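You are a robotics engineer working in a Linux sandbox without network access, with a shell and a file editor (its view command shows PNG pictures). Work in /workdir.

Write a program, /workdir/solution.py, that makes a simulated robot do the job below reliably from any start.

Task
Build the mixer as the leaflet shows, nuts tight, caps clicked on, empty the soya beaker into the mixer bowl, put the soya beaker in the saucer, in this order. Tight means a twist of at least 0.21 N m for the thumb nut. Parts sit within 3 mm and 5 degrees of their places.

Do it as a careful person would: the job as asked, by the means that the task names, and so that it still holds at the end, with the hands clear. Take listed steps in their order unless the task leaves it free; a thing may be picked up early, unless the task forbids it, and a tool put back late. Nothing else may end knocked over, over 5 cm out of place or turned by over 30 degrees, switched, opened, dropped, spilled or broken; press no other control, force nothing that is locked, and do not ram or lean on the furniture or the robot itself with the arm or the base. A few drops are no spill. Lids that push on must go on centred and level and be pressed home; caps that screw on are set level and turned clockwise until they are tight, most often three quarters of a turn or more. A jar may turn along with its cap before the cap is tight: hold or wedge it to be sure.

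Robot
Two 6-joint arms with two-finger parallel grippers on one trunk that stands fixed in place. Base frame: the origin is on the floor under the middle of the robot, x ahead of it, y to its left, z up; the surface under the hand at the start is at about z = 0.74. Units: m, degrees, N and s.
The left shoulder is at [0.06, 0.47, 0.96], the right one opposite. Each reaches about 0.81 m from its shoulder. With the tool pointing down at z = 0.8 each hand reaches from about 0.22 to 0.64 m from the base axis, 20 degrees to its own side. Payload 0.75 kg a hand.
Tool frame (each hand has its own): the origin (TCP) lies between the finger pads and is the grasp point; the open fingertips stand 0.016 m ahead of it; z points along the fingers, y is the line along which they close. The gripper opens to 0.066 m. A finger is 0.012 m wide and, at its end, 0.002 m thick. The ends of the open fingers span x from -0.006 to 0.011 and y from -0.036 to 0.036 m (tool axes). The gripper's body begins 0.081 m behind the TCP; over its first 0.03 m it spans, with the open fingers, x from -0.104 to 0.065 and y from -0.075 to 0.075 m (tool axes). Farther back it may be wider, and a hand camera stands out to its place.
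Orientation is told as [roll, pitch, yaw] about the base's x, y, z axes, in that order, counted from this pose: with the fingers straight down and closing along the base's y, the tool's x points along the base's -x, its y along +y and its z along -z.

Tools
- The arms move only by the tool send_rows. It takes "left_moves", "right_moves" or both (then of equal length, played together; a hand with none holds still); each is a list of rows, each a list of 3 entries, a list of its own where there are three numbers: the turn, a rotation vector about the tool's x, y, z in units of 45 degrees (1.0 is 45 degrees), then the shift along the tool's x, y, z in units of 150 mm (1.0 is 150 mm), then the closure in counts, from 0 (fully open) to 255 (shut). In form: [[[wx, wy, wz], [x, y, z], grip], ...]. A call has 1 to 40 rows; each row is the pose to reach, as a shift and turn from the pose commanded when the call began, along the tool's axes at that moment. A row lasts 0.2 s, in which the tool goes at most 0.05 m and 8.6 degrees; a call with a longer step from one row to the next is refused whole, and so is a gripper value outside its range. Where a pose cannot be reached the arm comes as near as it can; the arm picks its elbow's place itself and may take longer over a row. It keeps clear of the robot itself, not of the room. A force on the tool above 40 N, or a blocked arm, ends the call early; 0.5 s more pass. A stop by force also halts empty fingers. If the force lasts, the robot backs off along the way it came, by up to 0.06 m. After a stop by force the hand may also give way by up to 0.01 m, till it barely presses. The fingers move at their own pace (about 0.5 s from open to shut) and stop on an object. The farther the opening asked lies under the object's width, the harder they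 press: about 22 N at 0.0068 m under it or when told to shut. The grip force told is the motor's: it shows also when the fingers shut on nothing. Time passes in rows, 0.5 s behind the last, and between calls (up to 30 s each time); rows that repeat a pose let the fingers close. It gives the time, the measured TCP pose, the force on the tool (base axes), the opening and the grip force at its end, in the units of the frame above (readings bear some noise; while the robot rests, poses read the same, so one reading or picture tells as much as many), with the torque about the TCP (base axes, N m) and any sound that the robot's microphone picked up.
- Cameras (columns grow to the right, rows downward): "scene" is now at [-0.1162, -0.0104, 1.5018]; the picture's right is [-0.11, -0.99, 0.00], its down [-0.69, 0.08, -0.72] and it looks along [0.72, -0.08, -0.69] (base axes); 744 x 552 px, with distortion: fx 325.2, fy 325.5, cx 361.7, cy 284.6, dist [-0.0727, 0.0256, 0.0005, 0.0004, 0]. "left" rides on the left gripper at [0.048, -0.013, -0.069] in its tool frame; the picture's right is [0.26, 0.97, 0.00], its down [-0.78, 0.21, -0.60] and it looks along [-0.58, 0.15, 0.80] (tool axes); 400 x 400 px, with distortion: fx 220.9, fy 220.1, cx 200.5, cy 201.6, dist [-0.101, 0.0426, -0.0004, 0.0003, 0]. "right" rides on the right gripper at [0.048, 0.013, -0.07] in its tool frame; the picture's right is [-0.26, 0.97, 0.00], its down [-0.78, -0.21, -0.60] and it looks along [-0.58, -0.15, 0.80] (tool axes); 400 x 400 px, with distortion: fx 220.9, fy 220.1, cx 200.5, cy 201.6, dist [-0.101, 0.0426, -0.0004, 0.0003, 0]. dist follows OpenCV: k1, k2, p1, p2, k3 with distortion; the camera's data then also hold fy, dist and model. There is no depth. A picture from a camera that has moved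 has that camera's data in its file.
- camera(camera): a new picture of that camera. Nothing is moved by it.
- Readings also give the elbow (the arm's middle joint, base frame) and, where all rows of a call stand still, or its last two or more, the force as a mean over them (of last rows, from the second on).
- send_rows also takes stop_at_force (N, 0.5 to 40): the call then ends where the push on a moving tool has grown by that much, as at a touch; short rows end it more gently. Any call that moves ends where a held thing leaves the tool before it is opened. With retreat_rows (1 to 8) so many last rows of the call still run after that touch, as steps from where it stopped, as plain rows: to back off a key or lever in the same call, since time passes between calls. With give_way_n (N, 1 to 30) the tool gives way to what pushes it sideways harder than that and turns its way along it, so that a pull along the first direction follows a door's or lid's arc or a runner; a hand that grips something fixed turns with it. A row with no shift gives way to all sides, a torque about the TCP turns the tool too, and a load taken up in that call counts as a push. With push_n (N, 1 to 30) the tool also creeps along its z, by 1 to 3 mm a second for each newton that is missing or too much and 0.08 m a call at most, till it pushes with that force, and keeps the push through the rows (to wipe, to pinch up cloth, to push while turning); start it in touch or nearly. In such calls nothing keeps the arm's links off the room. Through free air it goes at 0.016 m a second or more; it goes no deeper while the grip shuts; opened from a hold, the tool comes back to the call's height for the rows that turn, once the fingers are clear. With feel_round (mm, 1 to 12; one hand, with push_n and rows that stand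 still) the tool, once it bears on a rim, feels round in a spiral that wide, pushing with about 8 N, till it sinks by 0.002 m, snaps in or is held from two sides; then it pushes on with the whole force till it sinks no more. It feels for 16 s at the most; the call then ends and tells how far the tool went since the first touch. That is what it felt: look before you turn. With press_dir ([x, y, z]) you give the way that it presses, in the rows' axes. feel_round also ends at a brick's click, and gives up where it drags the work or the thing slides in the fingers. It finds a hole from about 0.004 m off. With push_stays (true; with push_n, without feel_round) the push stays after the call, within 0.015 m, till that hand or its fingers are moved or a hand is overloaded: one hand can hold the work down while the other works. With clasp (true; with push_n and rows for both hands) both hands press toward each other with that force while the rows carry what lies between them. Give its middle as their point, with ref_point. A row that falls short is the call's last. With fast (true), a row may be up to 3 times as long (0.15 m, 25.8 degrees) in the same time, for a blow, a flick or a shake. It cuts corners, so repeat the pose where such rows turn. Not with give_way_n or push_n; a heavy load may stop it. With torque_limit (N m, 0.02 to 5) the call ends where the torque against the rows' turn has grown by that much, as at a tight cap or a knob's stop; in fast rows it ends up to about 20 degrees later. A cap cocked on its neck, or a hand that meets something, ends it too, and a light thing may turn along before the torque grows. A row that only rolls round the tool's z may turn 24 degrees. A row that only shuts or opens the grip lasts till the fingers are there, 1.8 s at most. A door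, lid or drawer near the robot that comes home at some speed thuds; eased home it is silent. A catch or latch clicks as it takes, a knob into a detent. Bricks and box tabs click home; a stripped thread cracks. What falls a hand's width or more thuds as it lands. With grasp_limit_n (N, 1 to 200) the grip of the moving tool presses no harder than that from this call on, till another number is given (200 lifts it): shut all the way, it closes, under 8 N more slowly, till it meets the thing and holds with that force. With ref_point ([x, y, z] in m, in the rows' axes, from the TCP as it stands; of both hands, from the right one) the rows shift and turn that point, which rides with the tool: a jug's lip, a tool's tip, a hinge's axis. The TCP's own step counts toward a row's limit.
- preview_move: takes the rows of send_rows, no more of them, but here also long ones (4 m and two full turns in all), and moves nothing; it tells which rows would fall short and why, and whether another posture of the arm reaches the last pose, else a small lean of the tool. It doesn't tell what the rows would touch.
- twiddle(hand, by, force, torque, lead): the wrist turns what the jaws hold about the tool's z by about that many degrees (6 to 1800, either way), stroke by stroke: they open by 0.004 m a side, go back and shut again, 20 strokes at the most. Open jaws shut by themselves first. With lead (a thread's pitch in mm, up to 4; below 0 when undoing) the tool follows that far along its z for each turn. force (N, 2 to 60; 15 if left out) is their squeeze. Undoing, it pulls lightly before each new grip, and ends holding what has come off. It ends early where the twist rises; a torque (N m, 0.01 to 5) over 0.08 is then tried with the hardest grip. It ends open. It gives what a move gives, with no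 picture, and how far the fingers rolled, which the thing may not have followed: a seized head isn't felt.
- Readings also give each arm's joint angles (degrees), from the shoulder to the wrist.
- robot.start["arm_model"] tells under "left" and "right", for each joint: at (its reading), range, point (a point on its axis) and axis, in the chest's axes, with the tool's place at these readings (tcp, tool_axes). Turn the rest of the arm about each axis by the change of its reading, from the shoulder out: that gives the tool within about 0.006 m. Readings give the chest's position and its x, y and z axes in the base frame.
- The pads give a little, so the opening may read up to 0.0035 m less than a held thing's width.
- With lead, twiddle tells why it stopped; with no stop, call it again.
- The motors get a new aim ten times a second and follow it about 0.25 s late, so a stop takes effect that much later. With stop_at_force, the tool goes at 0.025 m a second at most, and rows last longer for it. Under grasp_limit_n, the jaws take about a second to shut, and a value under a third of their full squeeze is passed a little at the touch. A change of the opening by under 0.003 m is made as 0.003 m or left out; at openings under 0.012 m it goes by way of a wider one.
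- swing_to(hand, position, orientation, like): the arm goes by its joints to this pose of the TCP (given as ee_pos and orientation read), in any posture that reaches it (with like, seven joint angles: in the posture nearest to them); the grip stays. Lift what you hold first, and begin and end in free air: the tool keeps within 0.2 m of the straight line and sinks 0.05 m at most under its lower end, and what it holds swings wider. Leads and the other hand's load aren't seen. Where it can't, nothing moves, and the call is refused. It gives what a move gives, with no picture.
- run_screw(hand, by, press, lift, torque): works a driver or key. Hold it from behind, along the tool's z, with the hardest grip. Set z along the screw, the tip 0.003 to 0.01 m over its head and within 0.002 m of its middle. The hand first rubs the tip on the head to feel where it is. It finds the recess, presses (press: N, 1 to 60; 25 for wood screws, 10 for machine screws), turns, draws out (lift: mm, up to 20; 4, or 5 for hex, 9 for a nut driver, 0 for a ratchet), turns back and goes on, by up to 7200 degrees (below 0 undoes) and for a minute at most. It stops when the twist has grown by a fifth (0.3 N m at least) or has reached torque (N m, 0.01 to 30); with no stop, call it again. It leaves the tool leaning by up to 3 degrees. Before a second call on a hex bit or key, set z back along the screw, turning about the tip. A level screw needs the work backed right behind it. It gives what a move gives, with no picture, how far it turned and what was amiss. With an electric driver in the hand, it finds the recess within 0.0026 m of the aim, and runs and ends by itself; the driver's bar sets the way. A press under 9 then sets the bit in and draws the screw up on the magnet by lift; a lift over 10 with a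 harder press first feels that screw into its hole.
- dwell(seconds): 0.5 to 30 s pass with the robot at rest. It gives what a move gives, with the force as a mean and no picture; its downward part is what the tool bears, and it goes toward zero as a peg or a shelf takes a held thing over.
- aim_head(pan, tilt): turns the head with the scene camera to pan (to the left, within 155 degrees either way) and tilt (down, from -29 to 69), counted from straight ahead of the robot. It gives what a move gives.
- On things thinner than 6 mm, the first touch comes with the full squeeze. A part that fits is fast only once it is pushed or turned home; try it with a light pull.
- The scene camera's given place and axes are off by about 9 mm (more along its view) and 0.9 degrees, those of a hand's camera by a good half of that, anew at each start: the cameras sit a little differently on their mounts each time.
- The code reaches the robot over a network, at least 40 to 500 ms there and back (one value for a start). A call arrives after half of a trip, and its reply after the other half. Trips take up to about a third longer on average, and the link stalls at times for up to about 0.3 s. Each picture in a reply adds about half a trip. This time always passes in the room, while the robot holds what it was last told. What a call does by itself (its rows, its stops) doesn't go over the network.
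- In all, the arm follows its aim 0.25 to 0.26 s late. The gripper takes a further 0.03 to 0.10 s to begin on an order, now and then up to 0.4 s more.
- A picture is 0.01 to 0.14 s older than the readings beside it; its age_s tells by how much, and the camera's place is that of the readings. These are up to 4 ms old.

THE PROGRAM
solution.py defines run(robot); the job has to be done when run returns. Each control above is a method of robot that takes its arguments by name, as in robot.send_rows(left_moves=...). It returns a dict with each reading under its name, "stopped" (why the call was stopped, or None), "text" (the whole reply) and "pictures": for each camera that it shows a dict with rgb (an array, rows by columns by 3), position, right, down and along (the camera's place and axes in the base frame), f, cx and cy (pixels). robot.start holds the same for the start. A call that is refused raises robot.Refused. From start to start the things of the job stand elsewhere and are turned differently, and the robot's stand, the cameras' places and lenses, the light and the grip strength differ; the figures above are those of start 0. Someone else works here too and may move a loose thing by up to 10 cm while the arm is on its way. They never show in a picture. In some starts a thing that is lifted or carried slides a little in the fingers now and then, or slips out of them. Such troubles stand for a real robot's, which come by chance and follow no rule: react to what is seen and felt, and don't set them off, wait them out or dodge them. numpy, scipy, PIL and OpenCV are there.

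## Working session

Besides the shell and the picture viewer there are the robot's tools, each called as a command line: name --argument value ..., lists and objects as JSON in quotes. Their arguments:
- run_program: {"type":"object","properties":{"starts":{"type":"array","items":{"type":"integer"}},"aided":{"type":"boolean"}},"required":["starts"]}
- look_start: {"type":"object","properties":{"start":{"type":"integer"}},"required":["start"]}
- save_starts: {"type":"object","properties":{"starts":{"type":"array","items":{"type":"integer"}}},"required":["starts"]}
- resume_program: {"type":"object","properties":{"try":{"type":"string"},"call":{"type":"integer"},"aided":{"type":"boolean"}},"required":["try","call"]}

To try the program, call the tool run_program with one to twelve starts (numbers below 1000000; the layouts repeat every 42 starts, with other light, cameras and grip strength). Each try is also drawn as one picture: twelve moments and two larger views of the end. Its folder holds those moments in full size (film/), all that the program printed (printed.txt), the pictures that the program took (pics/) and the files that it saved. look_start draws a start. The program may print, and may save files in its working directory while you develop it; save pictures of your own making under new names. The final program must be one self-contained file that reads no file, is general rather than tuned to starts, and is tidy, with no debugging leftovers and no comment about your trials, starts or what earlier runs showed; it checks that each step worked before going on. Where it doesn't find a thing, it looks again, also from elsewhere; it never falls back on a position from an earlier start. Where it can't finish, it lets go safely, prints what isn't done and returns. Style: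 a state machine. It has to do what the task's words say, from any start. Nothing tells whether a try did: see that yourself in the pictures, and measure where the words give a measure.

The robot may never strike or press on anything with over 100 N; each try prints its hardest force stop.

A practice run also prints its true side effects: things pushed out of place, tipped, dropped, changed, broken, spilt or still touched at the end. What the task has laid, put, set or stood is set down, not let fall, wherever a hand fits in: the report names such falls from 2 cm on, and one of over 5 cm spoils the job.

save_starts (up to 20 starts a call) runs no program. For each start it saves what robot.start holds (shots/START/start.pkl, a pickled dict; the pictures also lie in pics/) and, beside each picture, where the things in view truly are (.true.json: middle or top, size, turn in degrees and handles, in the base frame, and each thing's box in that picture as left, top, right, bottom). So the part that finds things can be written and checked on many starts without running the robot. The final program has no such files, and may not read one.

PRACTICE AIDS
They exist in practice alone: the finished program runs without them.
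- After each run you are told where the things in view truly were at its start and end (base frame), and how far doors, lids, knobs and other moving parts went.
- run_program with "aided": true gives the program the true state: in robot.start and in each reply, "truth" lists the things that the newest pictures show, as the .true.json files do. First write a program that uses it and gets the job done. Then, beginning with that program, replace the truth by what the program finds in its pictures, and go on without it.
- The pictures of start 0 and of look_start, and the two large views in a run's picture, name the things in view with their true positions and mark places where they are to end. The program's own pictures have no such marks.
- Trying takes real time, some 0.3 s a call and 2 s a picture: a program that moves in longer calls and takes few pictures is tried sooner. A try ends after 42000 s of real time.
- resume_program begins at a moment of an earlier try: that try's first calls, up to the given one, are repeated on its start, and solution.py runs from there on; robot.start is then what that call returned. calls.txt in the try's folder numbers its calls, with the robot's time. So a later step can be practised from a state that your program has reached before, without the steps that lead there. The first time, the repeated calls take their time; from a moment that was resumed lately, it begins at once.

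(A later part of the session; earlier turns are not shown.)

```bash
cd /workdir && cat src/e_estimator.py dev/aid.py dev/s1.py dev/lib.py dev/lay.py dev/build.py; cat old/dev_c7/aid.py old/dev_c7/x6.py
```

```text
# ---------------------------------------------------------------------------
# One Kalman filter over the arms' errors, the cameras' mounts and the things' poses
# ---------------------------------------------------------------------------

def variances(shift_mm, turn_deg):
    return np.diag(np.r_[np.broadcast_to(shift_mm, 3) * MM, np.broadcast_to(turn_deg, 3) * DEG] ** 2)


class Estimator:
    """Also stands for the base frame, the root of all frames."""

    def __init__(self):
        self.P = np.zeros((0, 0))
        self.members = []
        self.pose = np.eye(4)

    def enrol(self, member, covariance):
        index = slice(len(self.P), len(self.P) + len(covariance))
        self.P = np.pad(self.P, (0, len(covariance)))
        self.P[index, index] = covariance
        self.members.append(member)
        return index

    def locate(self):
        return np.eye(4), np.zeros((6, len(self.P)))

    def spread(self, A):
        return A @ self.P @ A.T

    def correct(self, A, information, pull):
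        PA = self.P @ A.T
        gain = PA @ np.linalg.inv(np.eye(len(A)) + information @ A @ PA)
        self.P -= gain @ information @ PA.T
        self.P = (self.P + self.P.T) / 2
        step = gain @ pull
        for member in self.members:
            member.shift(step[member.index])

    def replace(self, index, A):
        """Redefines the states at index as A times the present states."""
        F = np.eye(len(self.P))
        F[index] = A
        self.P = F @ self.P @ F.T


class Frame:
    """An estimated pose that rides on a parent: the base, a hand or another thing."""

    def __init__(self, estimator, parent, local, covariance):
        self.estimator, self.parent, self.local = estimator, parent, local
        self.index = estimator.enrol(self, covariance)

    def shift(self, step):
        self.local = nudged(self.local, step)

    def locate(self):
        """The pose in the base frame, and its twist for each state of the filter."""
        outer, J = self.parent.locate()
        T = outer @ self.local
        J[:, self.index] += twist_map(outer[:3, :3], T[:3, 3])
        return T, J

    @property
    def pose(self):
        return self.parent.pose @ self.local

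    def attach(self, parent):
        self.local, A = relative(self, parent)
        self.estimator.replace(self.index, A)
        self.parent = parent

    def loosen(self, covariance):
        self.estimator.P[self.index, self.index] += covariance

    def reset(self, parent, local, covariance):
        self.parent, self.local = parent, local
        self.estimator.replace(self.index, 0)
        self.loosen(covariance)


def relative(frame, viewer):
    """The pose of frame in viewer's frame, and its nudge for each state of the filter."""
    (T, J), (outer, Jo) = frame.locate(), viewer.locate()
    return inv(outer) @ T, np.linalg.solve(twist_map(outer[:3, :3], T[:3, 3]), J - Jo)


import pickle,os,io,time,sys,traceback
np.set_printoptions(precision=2,suppress=True,linewidth=170)
NAMES={'mixer stand':'stand','mixer bowl':'bowl','mixer paddle':'paddle','mixer bridge':'bridge','long sleeve':'sleeve','shaft bush':'bush','mixer crank':'crank','thumb nut':'nut','shaft cap':'shaft cap','crank cap':'crank cap','soya beaker':'beaker','saucer':'saucer','peg board':'board'}
class Spy:
    """counts calls, keeps the truth for logs"""
    def __init__(self,robot): self.r=robot; self.start=robot.start; self.Refused=robot.Refused; self.n=0; self.t=0; self.last=None; self.truth=None; self.log=[]
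    def __getattr__(self,name):
        f=getattr(self.r,name)
        def g(**k):
            self.n+=1; r=f(**k); self.t=r.get('t',self.t); self.log.append((name,k,r))
            if name!='camera': self.last=r
            else: self.truth=r.get('truth')
            if r.get('stopped'): print('   !! stopped',r['stopped'],'call',self.n)
            return r
        return g
PTS={'right':[(.34,-.52),(.6,-.5),(.62,-.27),(.58,-.05),(.34,-.04),(.36,-.27)],'left':[(.34,.28),(.58,.28),(.52,.04),(.34,.06)]}
def run(robot):
    spy=Spy(robot); W=World(); L,R=Hand(spy,W,'left'),Hand(spy,W,'right'); V=[]; tags=[]
    try:
        for h in(L,R): h.wake()
        for h in(L,R):
            for p in PTS[h.side]:
                c,T=next((c,T) for c,T in h.viewpoints(np.r_[p,TABLE_Z],.36,.95) if T[0,3]<.56)
                h.travel(T); h.look(); V.append(h.view)
            if h is L: h.travel(h.home)
        for th in W.things:
            if th.name=='bowl': measure_table(W,V)
            if not find(th,V): print('NOT FOUND',th.name)
        for th in W.things:
            if th.known and th.kind.rests[1:] and th.name!='sleeve':
                lying=th.pose[2,2]<.5; d=th.pose[:3,2] if lying else unit((th.middle-R.shoulder)*[1,1,0])
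                for sight in ([-UP,unit(d-UP),unit(-d-UP)] if lying else [-UP,unit(d-UP)] if th.name!='nut' else [-UP]):
                    try:
                        c,T=next(R.viewpoints(th.middle,.15,sight=sight)); R.travel(T); ok=R.look(th); tags.append(W.things.index(th))
                        print(th.name,round(c,1),ok)
                    except (Setback,StopIteration) as e: print(th.name,repr(e))
    except Exception: traceback.print_exc(file=sys.stdout)
    pickle.dump((robot.start,spy.log),open('log.pkl','wb')); pickle.dump(tags,open('tags.pkl','wb'))
    R.travel(R.home)
import glob,pickle,time,sys,os,json
os.environ.setdefault('OMP_NUM_THREADS','1'); os.environ.setdefault('OPENBLAS_NUM_THREADS','1')
for _f in sorted(glob.glob('/workdir/src/*.py')):
    exec(compile(open(_f).read(),_f,'exec'))
sys.path.insert(0,'/workdir')
from mont import mont
from plot import panel,grid
np.set_printoptions(precision=3,suppress=True,linewidth=190)
def canvas(pic,z=2):
    im=np.clip(pic.level*np.array([200,180,150])*0.9,0,255).astype(np.uint8)[:,:,::-1]
    return cv2.resize(np.ascontiguousarray(im),None,fx=z,fy=z,interpolation=cv2.INTER_CUBIC)
def dots(im,px,col,z=2):
    for u,v in px:
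        u=int(round((u+.5)*z-.5));v=int(round((v+.5)*z-.5))
        if 0<=u<im.shape[1]-1 and 0<=v<im.shape[0]-1: im[v:v+(2 if z>1.9 else 1),u:u+(2 if z>1.9 else 1)]=col
from scipy.spatial import cKDTree
def tool_read(r,side):
    return pose(Rotation.from_euler('xyz',r[side+'_orientation'],degrees=True).as_matrix()@TOOL_DOWN,r[side+'_ee_pos'])
def shape_jac(fit,shapes,h):
    """normal displacement (px) of the fit's samples per unit parameter"""
    c=fit.seen; T=fit.pose; back=inv(T); eye=back[:3,3]
    base=fit.shape.outline(eye); idx=cKDTree(base[:,:3]).query(apply(back,c.points))[1]
    key=lambda r: np.c_[r[:,:3],r[:,3:9]*2e-3*np.array([0,0,0,1,1,1])]
    B=base[idx]; p0=fit.picture.project(apply(T,B[:,:3])); cols=[]
    for s in shapes:
        R=s.outline(eye); d,j=cKDTree(key(R)).query(key(B))
        dp=R[j,:3]-B[:,:3]; dp-=B[:,3:6]*(dp*B[:,3:6]).sum(1,keepdims=True)
        cols.append(np.where(d<2.5e-3,((fit.picture.project(apply(T,B[:,:3]+dp))-p0)*c.normal).sum(1)/h,0))
    return np.array(cols).T
def resid(fit):
    """residual of samples at the final pose, weights"""
    c=fit.contour(fit.pose); place,trust,gate,inner=fit.profiles(c); vote=trust*gate/(1+(place/1.5)**2)**2
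    b=vote.argmax(1); r=np.arange(c.count); fit.seen=c
    return place[r,b],vote[r,b]
def table_colour(pic):
    px=pic.rgb.reshape(-1,3)[::7]+1; a=np.log(px[:,0]/px[:,1]); b=np.log(px[:,1]/px[:,2])
    return np.median(px[(px.mean(1)>60)&(a>-.1)&(a<.4)&(b>0.0)&(b<.6)],0)
sys.path.insert(0,'/workdir/dev'); exec(open('/workdir/dev/replay.py').read())
import json,glob,numpy as np
NAMES={'mixer stand':'stand','mixer bowl':'bowl','mixer paddle':'paddle','mixer bridge':'bridge','long sleeve':'sleeve','shaft bush':'bush','mixer crank':'crank','thumb nut':'nut','shaft cap':'shaft cap','crank cap':'crank cap','soya beaker':'beaker','saucer':'saucer','peg board':'board'}
def layout(s):
    out=[]
    for f in sorted(glob.glob(f'/workdir/shots/{s}/**/*.true.json',recursive=True)):
        d=json.load(open(f)); d=d if isinstance(d,list) else [v for v in d.values() if isinstance(v,list)][0]
        for t in d:
            if 'centre' in t and not any(o['name']==t['name'] and o['centre']==t['centre'] for o in out): out.append(t)
    return out
if __name__=='__main__':
    for s in range(42):
        L=layout(s); g=lambda n:[t for t in L if t['name']==n][0] if any(t['name']==n for t in L) else dict(centre=[0,0],yaw=0)
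        f=lambda n,y=1:'%3d,%4d'%tuple(np.array(g(n)['centre'][:2])*1e3)+(',%4d'%g(n)['yaw'] if y else '')
        print('%2d'%s,len(L),'S',f('mixer stand'),'Br',f('mixer bridge'),'Bk',f('soya beaker',0),'Sa',f('saucer',0),'Bo',f('mixer bowl',0),'P',f('mixer paddle',0),'Bd',f('peg board'))
import sys,glob
parts=[open(f).read().rstrip('\n')+'\n\n\n' for f in sorted(glob.glob('/workdir/src/*.py'))]
parts+=[open(f).read().rstrip('\n')+'\n\n\n' for f in sys.argv[1:]]
open('/workdir/solution.py','w').write(''.join(parts).rstrip('\n')+'\n')
import pickle,os,io,time,sys
np.set_printoptions(precision=2,suppress=True,linewidth=170)
NAMES={'mixer stand':'stand','mixer bowl':'bowl','mixer paddle':'paddle','mixer bridge':'bridge','long sleeve':'sleeve','shaft bush':'bush','mixer crank':'crank','thumb nut':'nut','shaft cap':'shaft cap','crank cap':'crank cap','soya beaker':'beaker','saucer':'saucer','peg board':'board'}
class Spy:
    """counts calls, logs pictures"""
    def __init__(self,robot): self.r=robot; self.start=robot.start; self.Refused=robot.Refused; self.n=0; self.t=0; self.last=None
    def __getattr__(self,name):
        f=getattr(self.r,name)
        def g(**k):
            self.n+=1; r=f(**k); self.t=r.get('t',self.t)
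            if name!='camera': self.last=r
            else: self.truth=r.get('truth')
            if r.get('stopped'): print('   !! stopped',r['stopped'])
            return r
        return g
def save(spy,name,obj):
    class P(pickle.Pickler):
        def persistent_id(s,o):
            if o is spy: return 'robot'
            if isinstance(o,Picture): return 'pic'
            if isinstance(o,type) and globals().get(o.__name__) is o and o.__module__==Spy.__module__: return 'c:'+o.__name__
    with open(f'ck_{name}.pkl','wb') as f: P(f).dump((spy.n,obj))
    print(f'## checkpoint {name} call {spy.n} t {spy.t:.0f}')
def load(spy,path):
    class U(pickle.Unpickler):
        def persistent_load(s,i): return spy if i=='robot' else None if i=='pic' else globals()[i[2:]]
    spy.n,obj=U(open(path,'rb')).load(); return obj
def truth(spy): return [t for t in spy.camera(camera='scene')['truth'] if 'centre' in t and t['name'] in NAMES]
def true_pose(t,cap_turn=-np.pi/2):
    k=KINDS[NAMES[t['name']]]; R=rot_z(t['yaw']*DEG)
    if t['tilt']>60: R=rot_z(t['yaw']*DEG+cap_turn)@rot_y(t['tilt']*DEG)
    return resting_pose(k.shape,R,np.array(t['centre'][:2]),t['foot_top_z'][0])
def aided_init(spy,W):
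    for t in truth(spy):
        th=[x for x in W.all(NAMES[t['name']]) if not x.known][0]
        th.reset(W.estimator,true_pose(t),variances([1.5,1.5,.2],[.05,.05,1])); th.known=True
def report(spy,*names):
    TR=truth(spy); S=true_pose([t for t in TR if t['name']=='mixer stand'][0])
    for t in TR:
        if NAMES[t['name']] in names: print('   TRUE',t['name'],apply(inv(S),t['centre'])[:2]*1e3,'z',(np.array(t['foot_top_z'])-.74)*1e3,'tilt',t['tilt'],'yaw',round(wrap(t['yaw']-heading(S[:,0])/DEG,360)))
def show(hand,name,*things):
    pic=hand.picture; z=2
    im=np.clip(pic.level*np.array([200,180,150])*0.9,0,255).astype(np.uint8)[:,:,::-1]; im=cv2.resize(np.ascontiguousarray(im),None,fx=z,fy=z,interpolation=cv2.INTER_CUBIC)
    cam=pic.camera.pose_for(pic)
    for t in things or [t for t in hand.world.things if t.known]:
        c=Contour(pic,t.shape,inv(cam)@t.pose,blockers_for(t,hand.world.things,cam))
        for u,v in np.round((c.pixels+.5)*z-.5).astype(int): im[v:v+2,u:u+2]=(255,0,255)
    cv2.imwrite(name+'.png',im)
def inhand(th): 
    T=th.local; sd=np.sqrt(np.diag(th.estimator.P[th.index,th.index])); return f'in hand p {T[:3,3]*1e3} axis {T[:3,2]*57.3} sd {sd[:3]*1e3} {sd[3:]/DEG}'
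# ---- log of fits
FITLOG=[]; PICLOG={}
_Picture_init=Picture.__init__
def _pinit(self,data):
    _Picture_init(self,data); self.key=int(data['rgb'].astype(np.int64).sum())
Picture.__init__=_pinit
_Fit_init=Fit.__init__
SHAPE_NAMES={id(k.shape):n for n,k in KINDS.items()}
def _finit(self,picture,shape,prior,spread,blockers=(),seed=0):
    _Fit_init(self,picture,shape,prior,spread,blockers,seed)
    if id(shape) not in SHAPE_NAMES: return
    if picture.key not in PICLOG: PICLOG[picture.key]=dict(n=len(PICLOG),tc=picture.rgb[9,9]/np.maximum(picture.level[9,9],1e-9),cv=np.packbits(picture.covered),cam=picture.camera.pose_for(picture),side=picture.camera.name)
    FITLOG.append(dict(key=picture.key,name=SHAPE_NAMES[id(shape)],prior=prior,spread=spread,bl=[(SHAPE_NAMES[id(s)],T,m) for s,T,m in blockers if id(s) in SHAPE_NAMES],pose=self.pose,sup=self.support,lik=self.likeness,len=self.length,sur=self.surprise,seed=seed))
    Fit.last=self
Fit.__init__=_finit
def dump_log(): pickle.dump((FITLOG,PICLOG),open('fits.pkl','wb'))
def guarded(f):
    def run(robot):
        try: f(robot)
        except Exception:
            import traceback; print(''.join(traceback.format_exc().splitlines(True)[-7:]))
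        finally: dump_log()
    return run
SERVO=[]
_follow=Arm.follow
def follow(self,path,rest=3,contact=False,**o):
    e=dict(side=self.side,q0=self.q.copy(),path=np.array(path),held=self.held and self.held.name,contact=contact,opt=o,learnt=self.learnt.copy())
    r=_follow(self,path,rest,contact,**o)
    e.update(q1=self.q.copy(),c1=self.command.copy(),stopped=self.stopped,t=r['t'],f=self.force,tq=r[self.side+'_ft_torque']); SERVO.append(e); return r
Arm.follow=follow
def dump_log(): pickle.dump((FITLOG,PICLOG),open('fits.pkl','wb')); pickle.dump(SERVO,open('servo.pkl','wb'))
def refind(spy,W):
    TR=truth(spy)
    for th in W.things:
        if not th.known and th.name!='leaflet':
            c=[t for t in TR if NAMES[t['name']]==th.name]
            c.sort(key=lambda t:-min([norm(o.middle-t['centre']) for o in W.all(th.name) if o.known]+[9]))
            if c: th.reset(W.estimator,true_pose(c[0]),variances([1.5,1.5,.2],[.05,.05,1])); th.known=True; print('refound',th.name)
LOOKLOG=[]
_look=Hand.look
def look(self,*w,**k):
    r=_look(self,*w,**k)
    LOOKLOG.append(dict(key=self.picture.key,n=self.robot.n,side=self.side,q=self.q.copy(),held=self.held and self.held.name,wanted=[t.name for t in w],ok=r,truth=self.robot.truth,est=[(t.name,t.pose) for t in self.world.things if t.known]))
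    return r
Hand.look=look
def dump_log(): pickle.dump((FITLOG,PICLOG),open('fits.pkl','wb')); pickle.dump(SERVO,open('servo.pkl','wb')); pickle.dump(LOOKLOG,open('looks.pkl','wb'))
def rel(th,parent,local):
    T,A=relative(th,parent); return f'rel {(T[:3,3]-local[:3,3])*1e3} lean {T[:2,2]/DEG} yaw {heading(T[:,0])/DEG:.1f}'
def pecked(self,entry):
    S=self.seat.parent.pose@self.local; print(f'   peck {entry*1e3:.0f} off {self.offset[:2]*1e3} at {(self.thing.pose-S)[:2,3]*1e3} sank {(entry-self.height)*1e3:.1f}')
Fitting.pecked=pecked
_rattle=Fitting.rattle
def rattle(self,*a,**k):
    h=self.height; _rattle(self,*a,**k); S=self.seat.parent.pose@self.local; print(f'   rattle {h*1e3:.1f} -> {self.height*1e3:.1f} at {(self.thing.pose-S)[:2,3]*1e3} call {self.hand.robot.n}')
Fitting.rattle=rattle
at=lambda x,z:pose(p=[x*MM,0,z*MM])
def seat_once(spy,W,hands,th,seat,tag,stop=False,**kw):
    parent=seat.parent
    plan=plan_carry(hands,th,th.pose,th.kind.alike(parent.pose@seat.local),seat.rise+.02,**kw)
    h=plan.hand; print(tag,'plan',h.side,round(plan.cost,2),'q1',np.round(h.solve(plan.target@plan.grasp)/DEG),'lean',round(angle_between(plan.grasp[:3,2],-UP)/DEG))
    pick_up(th,plan); print(' gap',h.gap,inhand(th)[:62]); show(h,tag+'_0')
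    F=Fitting(h,seat,plan); F.approach(); print(' over',rel(th,parent,F.local),inhand(th)[:62]); show(h,tag+'_1')
    if stop: return F
    return finish(spy,F,tag,plan.pinch.width)
def finish(spy,F,tag,width):
    h,th,parent=F.hand,F.thing,F.seat.parent
    if not F.lower(): raise RuntimeError('not in')
    print(' bottom',rel(th,parent,F.local),inhand(th)[:62]); show(h,tag+'_2')
    h.release(min(.066,width+.012)); th.attach(parent); th.loosen(variances(1,1))
    h.move(backed(h.pose,.035)); print(' look',h.look(th,parent),rel(th,parent,F.local)); show(h,tag+'_3'); report(spy,th.name)
    return F
def seat_try(spy,W,hands,th,seat,*a,**k):
    for _ in range(3):
        try: return seat_once(spy,W,hands,th,seat,*a,**k)
        except Setback as e:
            print('SETBACK',e); h=hands[0]
            if h.held: raise
            h.set_grip(.04); h.move(backed(h.pose,.04)); h.travel(h.home); refind(spy,W)
def begin(robot):
    spy=Spy(robot); W=World(); L,R=Hand(spy,W,'left'),Hand(spy,W,'right')
    for h in(L,R): h.wake()
    aided_init(spy,W)
    for h in(L,R):
        for p,a in(([.4,-.3*h.sign,1.0],0.5),([.4,-.18*h.sign,.98],1.2)):
            h.travel(pose(rot_z(a*h.sign)@TOOL_DOWN,p)); h.look(others=6)
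        h.travel(h.home)
    save(spy,'init',(W,L,R)); return spy,W,L,R
KP=np.array([130,180,180,35,35,7.4])
def extra(r): return {k:v for k,v in r.items() if not k.startswith(('left','right','chest','head')) and k not in('t','text','truth','pictures','stopped')}
def press(h,th,height):
    best=None
    for yaw in range(0,360,20):
        for lean in(0,-8,8,-15,15):
            T=th.pose@pose(p=[0,0,height]); T=pose(rot_z(yaw*DEG)@rot_y(lean*DEG)@TOOL_DOWN,T[:3,3])@pose(p=[-.004,0,-.016])
            c=h.strain(T)+h.strain(raised(T,.02))+h.view_cost(T)+(lean/10)**2
            if best is None or c<best[0]: best=c,T
    G=inv(pose(p=th.pose[:3,3]))@best[1]; tip=np.array([.004,0,.016]); goal=lambda z:raised(pose(p=th.pose[:3,3])@G,z)
    print(' press plan',best[0],h.solve(best[1])/DEG)
    h.set_grip(.005); h.travel(goal(.02)); h.look(th); h.move(goal(.006)); h.look(th); h.settle(goal(0),tip,hover=.004); h.dip(tip,.008); h.relax()
    q0=h.q.copy(); p0=apply(h.pose,tip); print(' touch',(p0-goal(0)[:3,3]-goal(0)[:3,:3]@tip)*1e3)
    for f in range(4,33,4):
        c=h.q-h.play(h.q)[0]-h.levers(tip)[2]*f/KP+np.array([0,.5,.3,0,0,0])*DEG; c0=h.command
        r=h.send([(c0+c)/2,c,c,c])
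        print(f'   press {f} moved {(apply(h.pose,tip)-p0)*1e3} F {h.force}',extra(r))
        if 'click' in r['text'] or h.stopped or norm((apply(h.pose,tip)-p0)[:2])>.006: break
    c=h.q-h.play(h.q)[0]; c0=h.command; h.send([c0+(c-c0)*k/4 for k in(1,2,3,4,4)]); print(f'   eased {(apply(h.pose,tip)-p0)*1e3}')
    h.move(raised(h.pose,.025))
```

View /workdir/start0/pics/000_scene.png

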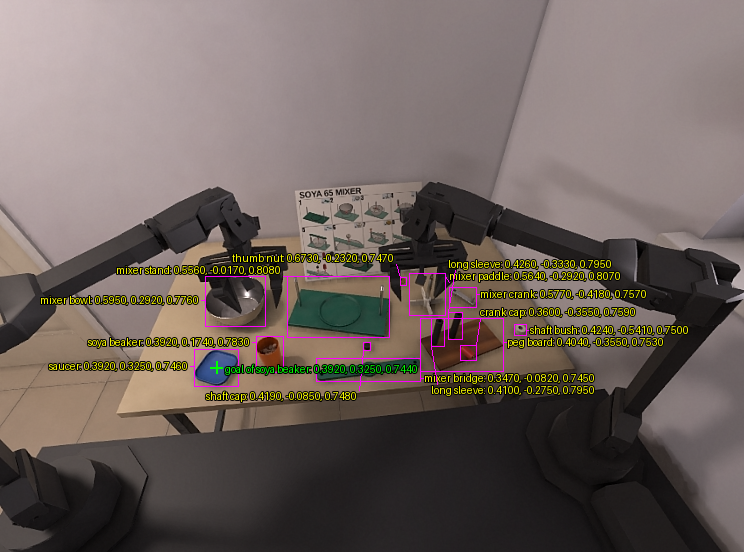

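```bash
cd /workdir && python dev/lay.py; cat t33.py | head -30; cat dev/replay.py; ls; ls v | head -30
```

```text
 0 15 S 556, -17,-105 Br 347, -82, -88 Bk 392, 174 Sa 392, 325 Bo 595, 292 P 564,-292 Bd 404,-355, -74
 1 15 S 440, -45, -90 Br 264, -48, -90 Bk 316, 160 Sa 297, 333 Bo 573, 257 P 530,-303 Bd 285,-314, -94
 2 15 S 568, -73,-103 Br 298,-133, -89 Bk 388,  19 Sa 356, 249 Bo 581, 228 P 560,-376 Bd 329,-402, -86
 3 15 S 512, -20,  72 Br 347,-100, -90 Bk 306, 110 Sa 314, 233 Bo 568, 318 P 558,-305 Bd 347,-421, -98
 4 15 S 462, -37,-177 Br 249, -60, -93 Bk 339, 101 Sa 298, 249 Bo 538, 262 P 550,-383 Bd 296,-391, -78
 5 14 S 551, -82,  61 Br 304, -89, -97 Bk 393, 161 Sa 335, 280 Bo 569, 251 P 629,-384 Bd   0,   0,   0
 6 15 S 540,-123, -90 Br 389, -84, -95 Bk 490, 110 Sa 378, 274 Bo 541, 286 P 667,-368 Bd 328,-420, -85
 7 15 S 466, -61,-105 Br 250, -70, -96 Bk 300, 169 Sa 322, 311 Bo 518, 274 P 557,-354 Bd 310,-360, -90
 8 15 S 454, -64,  79 Br 268, -53, -93 Bk 375, 152 Sa 320, 267 Bo 534, 247 P 581,-298 Bd 266,-344, -90
 9 15 S 582, -49, -45 Br 382, -28, -89 Bk 379, 163 Sa 383, 302 Bo 595, 324 P 751,-417 Bd 369,-372, -87
10 14 S 544, -26,  82 Br 334, -13, -92 Bk 349, 178 Sa 468, 313 Bo 658, 286 P 619,-353 Bd   0,   0,   0
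11 15 S 562,  -1, -69 Br 356, -26, -98 Bk 325, 173 Sa 332, 311 Bo 562, 342 P 608,-306 Bd 366,-358, -90
12 15 S 490,-103,  91 Br 314,-139, -93 Bk 344, 147 Sa 324, 282 Bo 530, 263 P 556,-338 Bd 359,-412,-111
13 14 S 528, -60, 117 Br 320, -94, -89 Bk 334, 149 Sa 338, 257 Bo 544, 272 P 504,-380 Bd   0,   0,   0
14 15 S 536, -26, 110 Br 314,-103, -88 Bk 309,  97 Sa 371, 229 Bo 577, 279 P 542,-303 Bd 360,-410, -90
15 15 S 522, -69,  74 Br 243, -51, -85 Bk 321, 164 Sa 289, 295 Bo 505, 252 P 485,-300 Bd 298,-371, -89
16 14 S 501, -26, -85 Br 348, -49, -91 Bk 356, 167 Sa 368, 333 Bo 586, 319 P 658,-299 Bd   0,   0,   0
17 15 S 477, -72, -77 Br 265, -58, -86 Bk 283, 185 Sa 284, 292 Bo 516, 336 P 491,-327 Bd 292,-343, -95
18 15 S 542, -66, -51 Br 329,-102, -93 Bk 296, 100 Sa 318, 237 Bo 533, 327 P 587,-386 Bd 334,-397, -81
19 15 S 474, -86, 172 Br 257, -54, -79 Bk 294, 141 Sa 315, 362 Bo 485, 165 P 595,-303 Bd 314,-358, -73
20 14 S 579,  11,-168 Br 343, -23,  95 Bk 374, 171 Sa 369, 324 Bo 548, 291 P 654,-308 Bd   0,   0,   0
21 15 S 571,  -5,  93 Br 348, -78, -90 Bk 418, 177 Sa 424, 317 Bo 584, 357 P 573,-337 Bd 386,-361, -90
22 15 S 535, -78,-107 Br 339, -94, -90 Bk 303, 137 Sa 387, 268 Bo 574, 249 P 569,-326 Bd 360,-410, -90
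23 14 S 522, -71, -78 Br 322,-111, -98 Bk 324, 127 Sa 359, 269 Bo 538, 262 P 618,-351 Bd   0,   0,   0
24 15 S 524, -61, -84 Br 356, -58, -82 Bk 374, 157 Sa 377, 333 Bo 616, 305 P 554,-299 Bd 387,-343, -87
25 15 S 505, -25, -70 Br 282, -50, -71 Bk 339, 146 Sa 288, 290 Bo 480, 353 P 569,-286 Bd 304,-397,-110
26 15 S 565, -59, -95 Br 359, -49, -98 Bk 443, 163 Sa 432, 307 Bo 598, 278 P 698,-424 Bd 396,-336, -87
27 14 S 535,  30,  93 Br 299, -16, -95 Bk 331, 233 Sa 326, 342 Bo 575, 334 P 519,-301 Bd   0,   0,   0
28 15 S 549, -65, -90 Br 283, -23,  92 Bk 374,   2 Sa 334, 196 Bo 553, 279 P 534,-381 Bd 376,-406, -77
29 15 S 476, -18,  19 Br 224, -15, -91 Bk 388, 189 Sa 352, 299 Bo 535, 269 P 486,-255 Bd 321,-385, -88
30 14 S 550, -15,  88 Br 265, -50, -89 Bk 308, 231 Sa 292, 355 Bo 530, 275 P 554,-312 Bd   0,   0,   0
31 15 S 557, -20,  94 Br 337,  -3, 113 Bk 308, 204 Sa 338, 345 Bo 538, 309 P 570,-292 Bd 341,-362, -95
32 14 S 628, -65, -24 Br 421, -15, -91 Bk 514, 155 Sa 485, 313 Bo 668, 240 P 652,-318 Bd   0,   0,   0
33 15 S 501,   1,  91 Br 252, -27, -98 Bk 352, -32 Sa 270, 314 Bo 488, 318 P 531,-248 Bd 286,-373, -93
34 15 S 575, -28,-150 Br 347,  21, -97 Bk 441, 194 Sa 375, 353 Bo 626, 318 P 680,-298 Bd 410,-360, -90
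35 15 S 524, -63,  96 Br 331, -95, -90 Bk 383, 169 Sa 364, 308 Bo 548, 249 P 543,-337 Bd 349,-375, -96
36 15 S 459, -85, 179 Br 250, -17, -97 Bk 348, 177 Sa 358, 318 Bo 548, 221 P 509,-284 Bd 266,-350, -95
37 15 S 526, -81, -81 Br 296,-114, -98 Bk 300, 145 Sa 312, 248 Bo 531, 253 P 636,-359 Bd 328,-413, -87
38 15 S 542, -11,-106 Br 330, -14, -90 Bk 435, 205 Sa 400, 352 Bo 597, 315 P 594,-292 Bd 321,-382, -86
39 15 S 550, -52, -88 Br 316, -86, 105 Bk 293, 101 Sa 335, 252 Bo 515, 334 P 559,-305 Bd 380,-406, -94
40 15 S 551, -54, -96 Br 381,  -4, -90 Bk 303, -20 Sa 365, 266 Bo 604, 271 P 565,-458 Bd 360,-410, -90
41 15 S 440, -45, -90 Br 259, -45, -98 Bk 575,  42 Sa 289, 300 Bo 495, 254 P 607,-322 Bd 296,-344, -95
exec(open('/workdir/dev/lib.py').read())
st=pickle.load(open('shots/1/start.pkl','rb'))
class Rb:
    start=st
    def camera(s,camera): return st
W=World(); W.right_edge=-.6
exec(open('dev/s1.py').read())
for side in('left','right'):
    h=Hand(Rb(),W,side); h.camera=Camera(h)
    for p in PTS[side]:
        t=time.time();c,T=next((c,T) for c,T in h.viewpoints(np.r_[p,TABLE_Z],.36,.95) if T[0,3]<.56)
        h.q=h.solve(T); print(side,p,round(c,2),T[:3,3],np.round(h.q/DEG),(T@h.camera.local)[:3,2],time.time()-t)
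NAMES={'mixer stand':'stand','mixer bowl':'bowl','mixer paddle':'paddle','mixer bridge':'bridge','long sleeve':'sleeve','shaft bush':'bush','mixer crank':'crank','thumb nut':'nut','shaft cap':'shaft cap','crank cap':'crank cap','soya beaker':'beaker','saucer':'saucer','peg board':'board'}
from lay import layout
def replay(run,most=99):
    start,log=pickle.load(open(f'/workdir/runs/{run}/log.pkl','rb'))
    class Rb:
        def camera(s,camera): return s.cur
    rb=Rb(); rb.start=start; W=World(); H={s:Hand(rb,W,s) for s in('left','right')}; n={s:0 for s in H}; views=[]
    for name,k,r in log:
        if name!='camera':
            for s,h in H.items():
                if s+'_moves' in k or k.get('hand')==s or name=='dwell' and n[s]==0: h.read(r)
            continue
        s=k['camera']; h=H[s]; rb.cur=r; n[s]+=1
        if n[s]==1: h.camera=Camera(h)
        elif n[s]<5: h.camera.calibrate()
        else: views.append(h.camera.shoot())
        if len(views)>=most: break
    return W,H,views
dev
m.py
mont.py
old
pics
plot.py
reach.py
runs
shots
solution.py
src
start0
stats.py
t1.py
t10.py
t11.py
t12.py
t13.py
t14.py
t15.py
t16.py
t17.py
t18.py
t19.py
t2.py
t20.py
t21.py
t22.py
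t23.py
t24.py
t25.py
t26.py
t27.py
t28.py
t29.py
t3.py
t30.py
t31.py
t32.py
t33.py
t34.py
t35.py
t36.py
t37.py
t38.py
t39.py
t4.py
t5.py
t6.py
t7.py
t8.py
t9.py
tab.py
v
a.png
b.png
c.png
m0.png
m1.png
```

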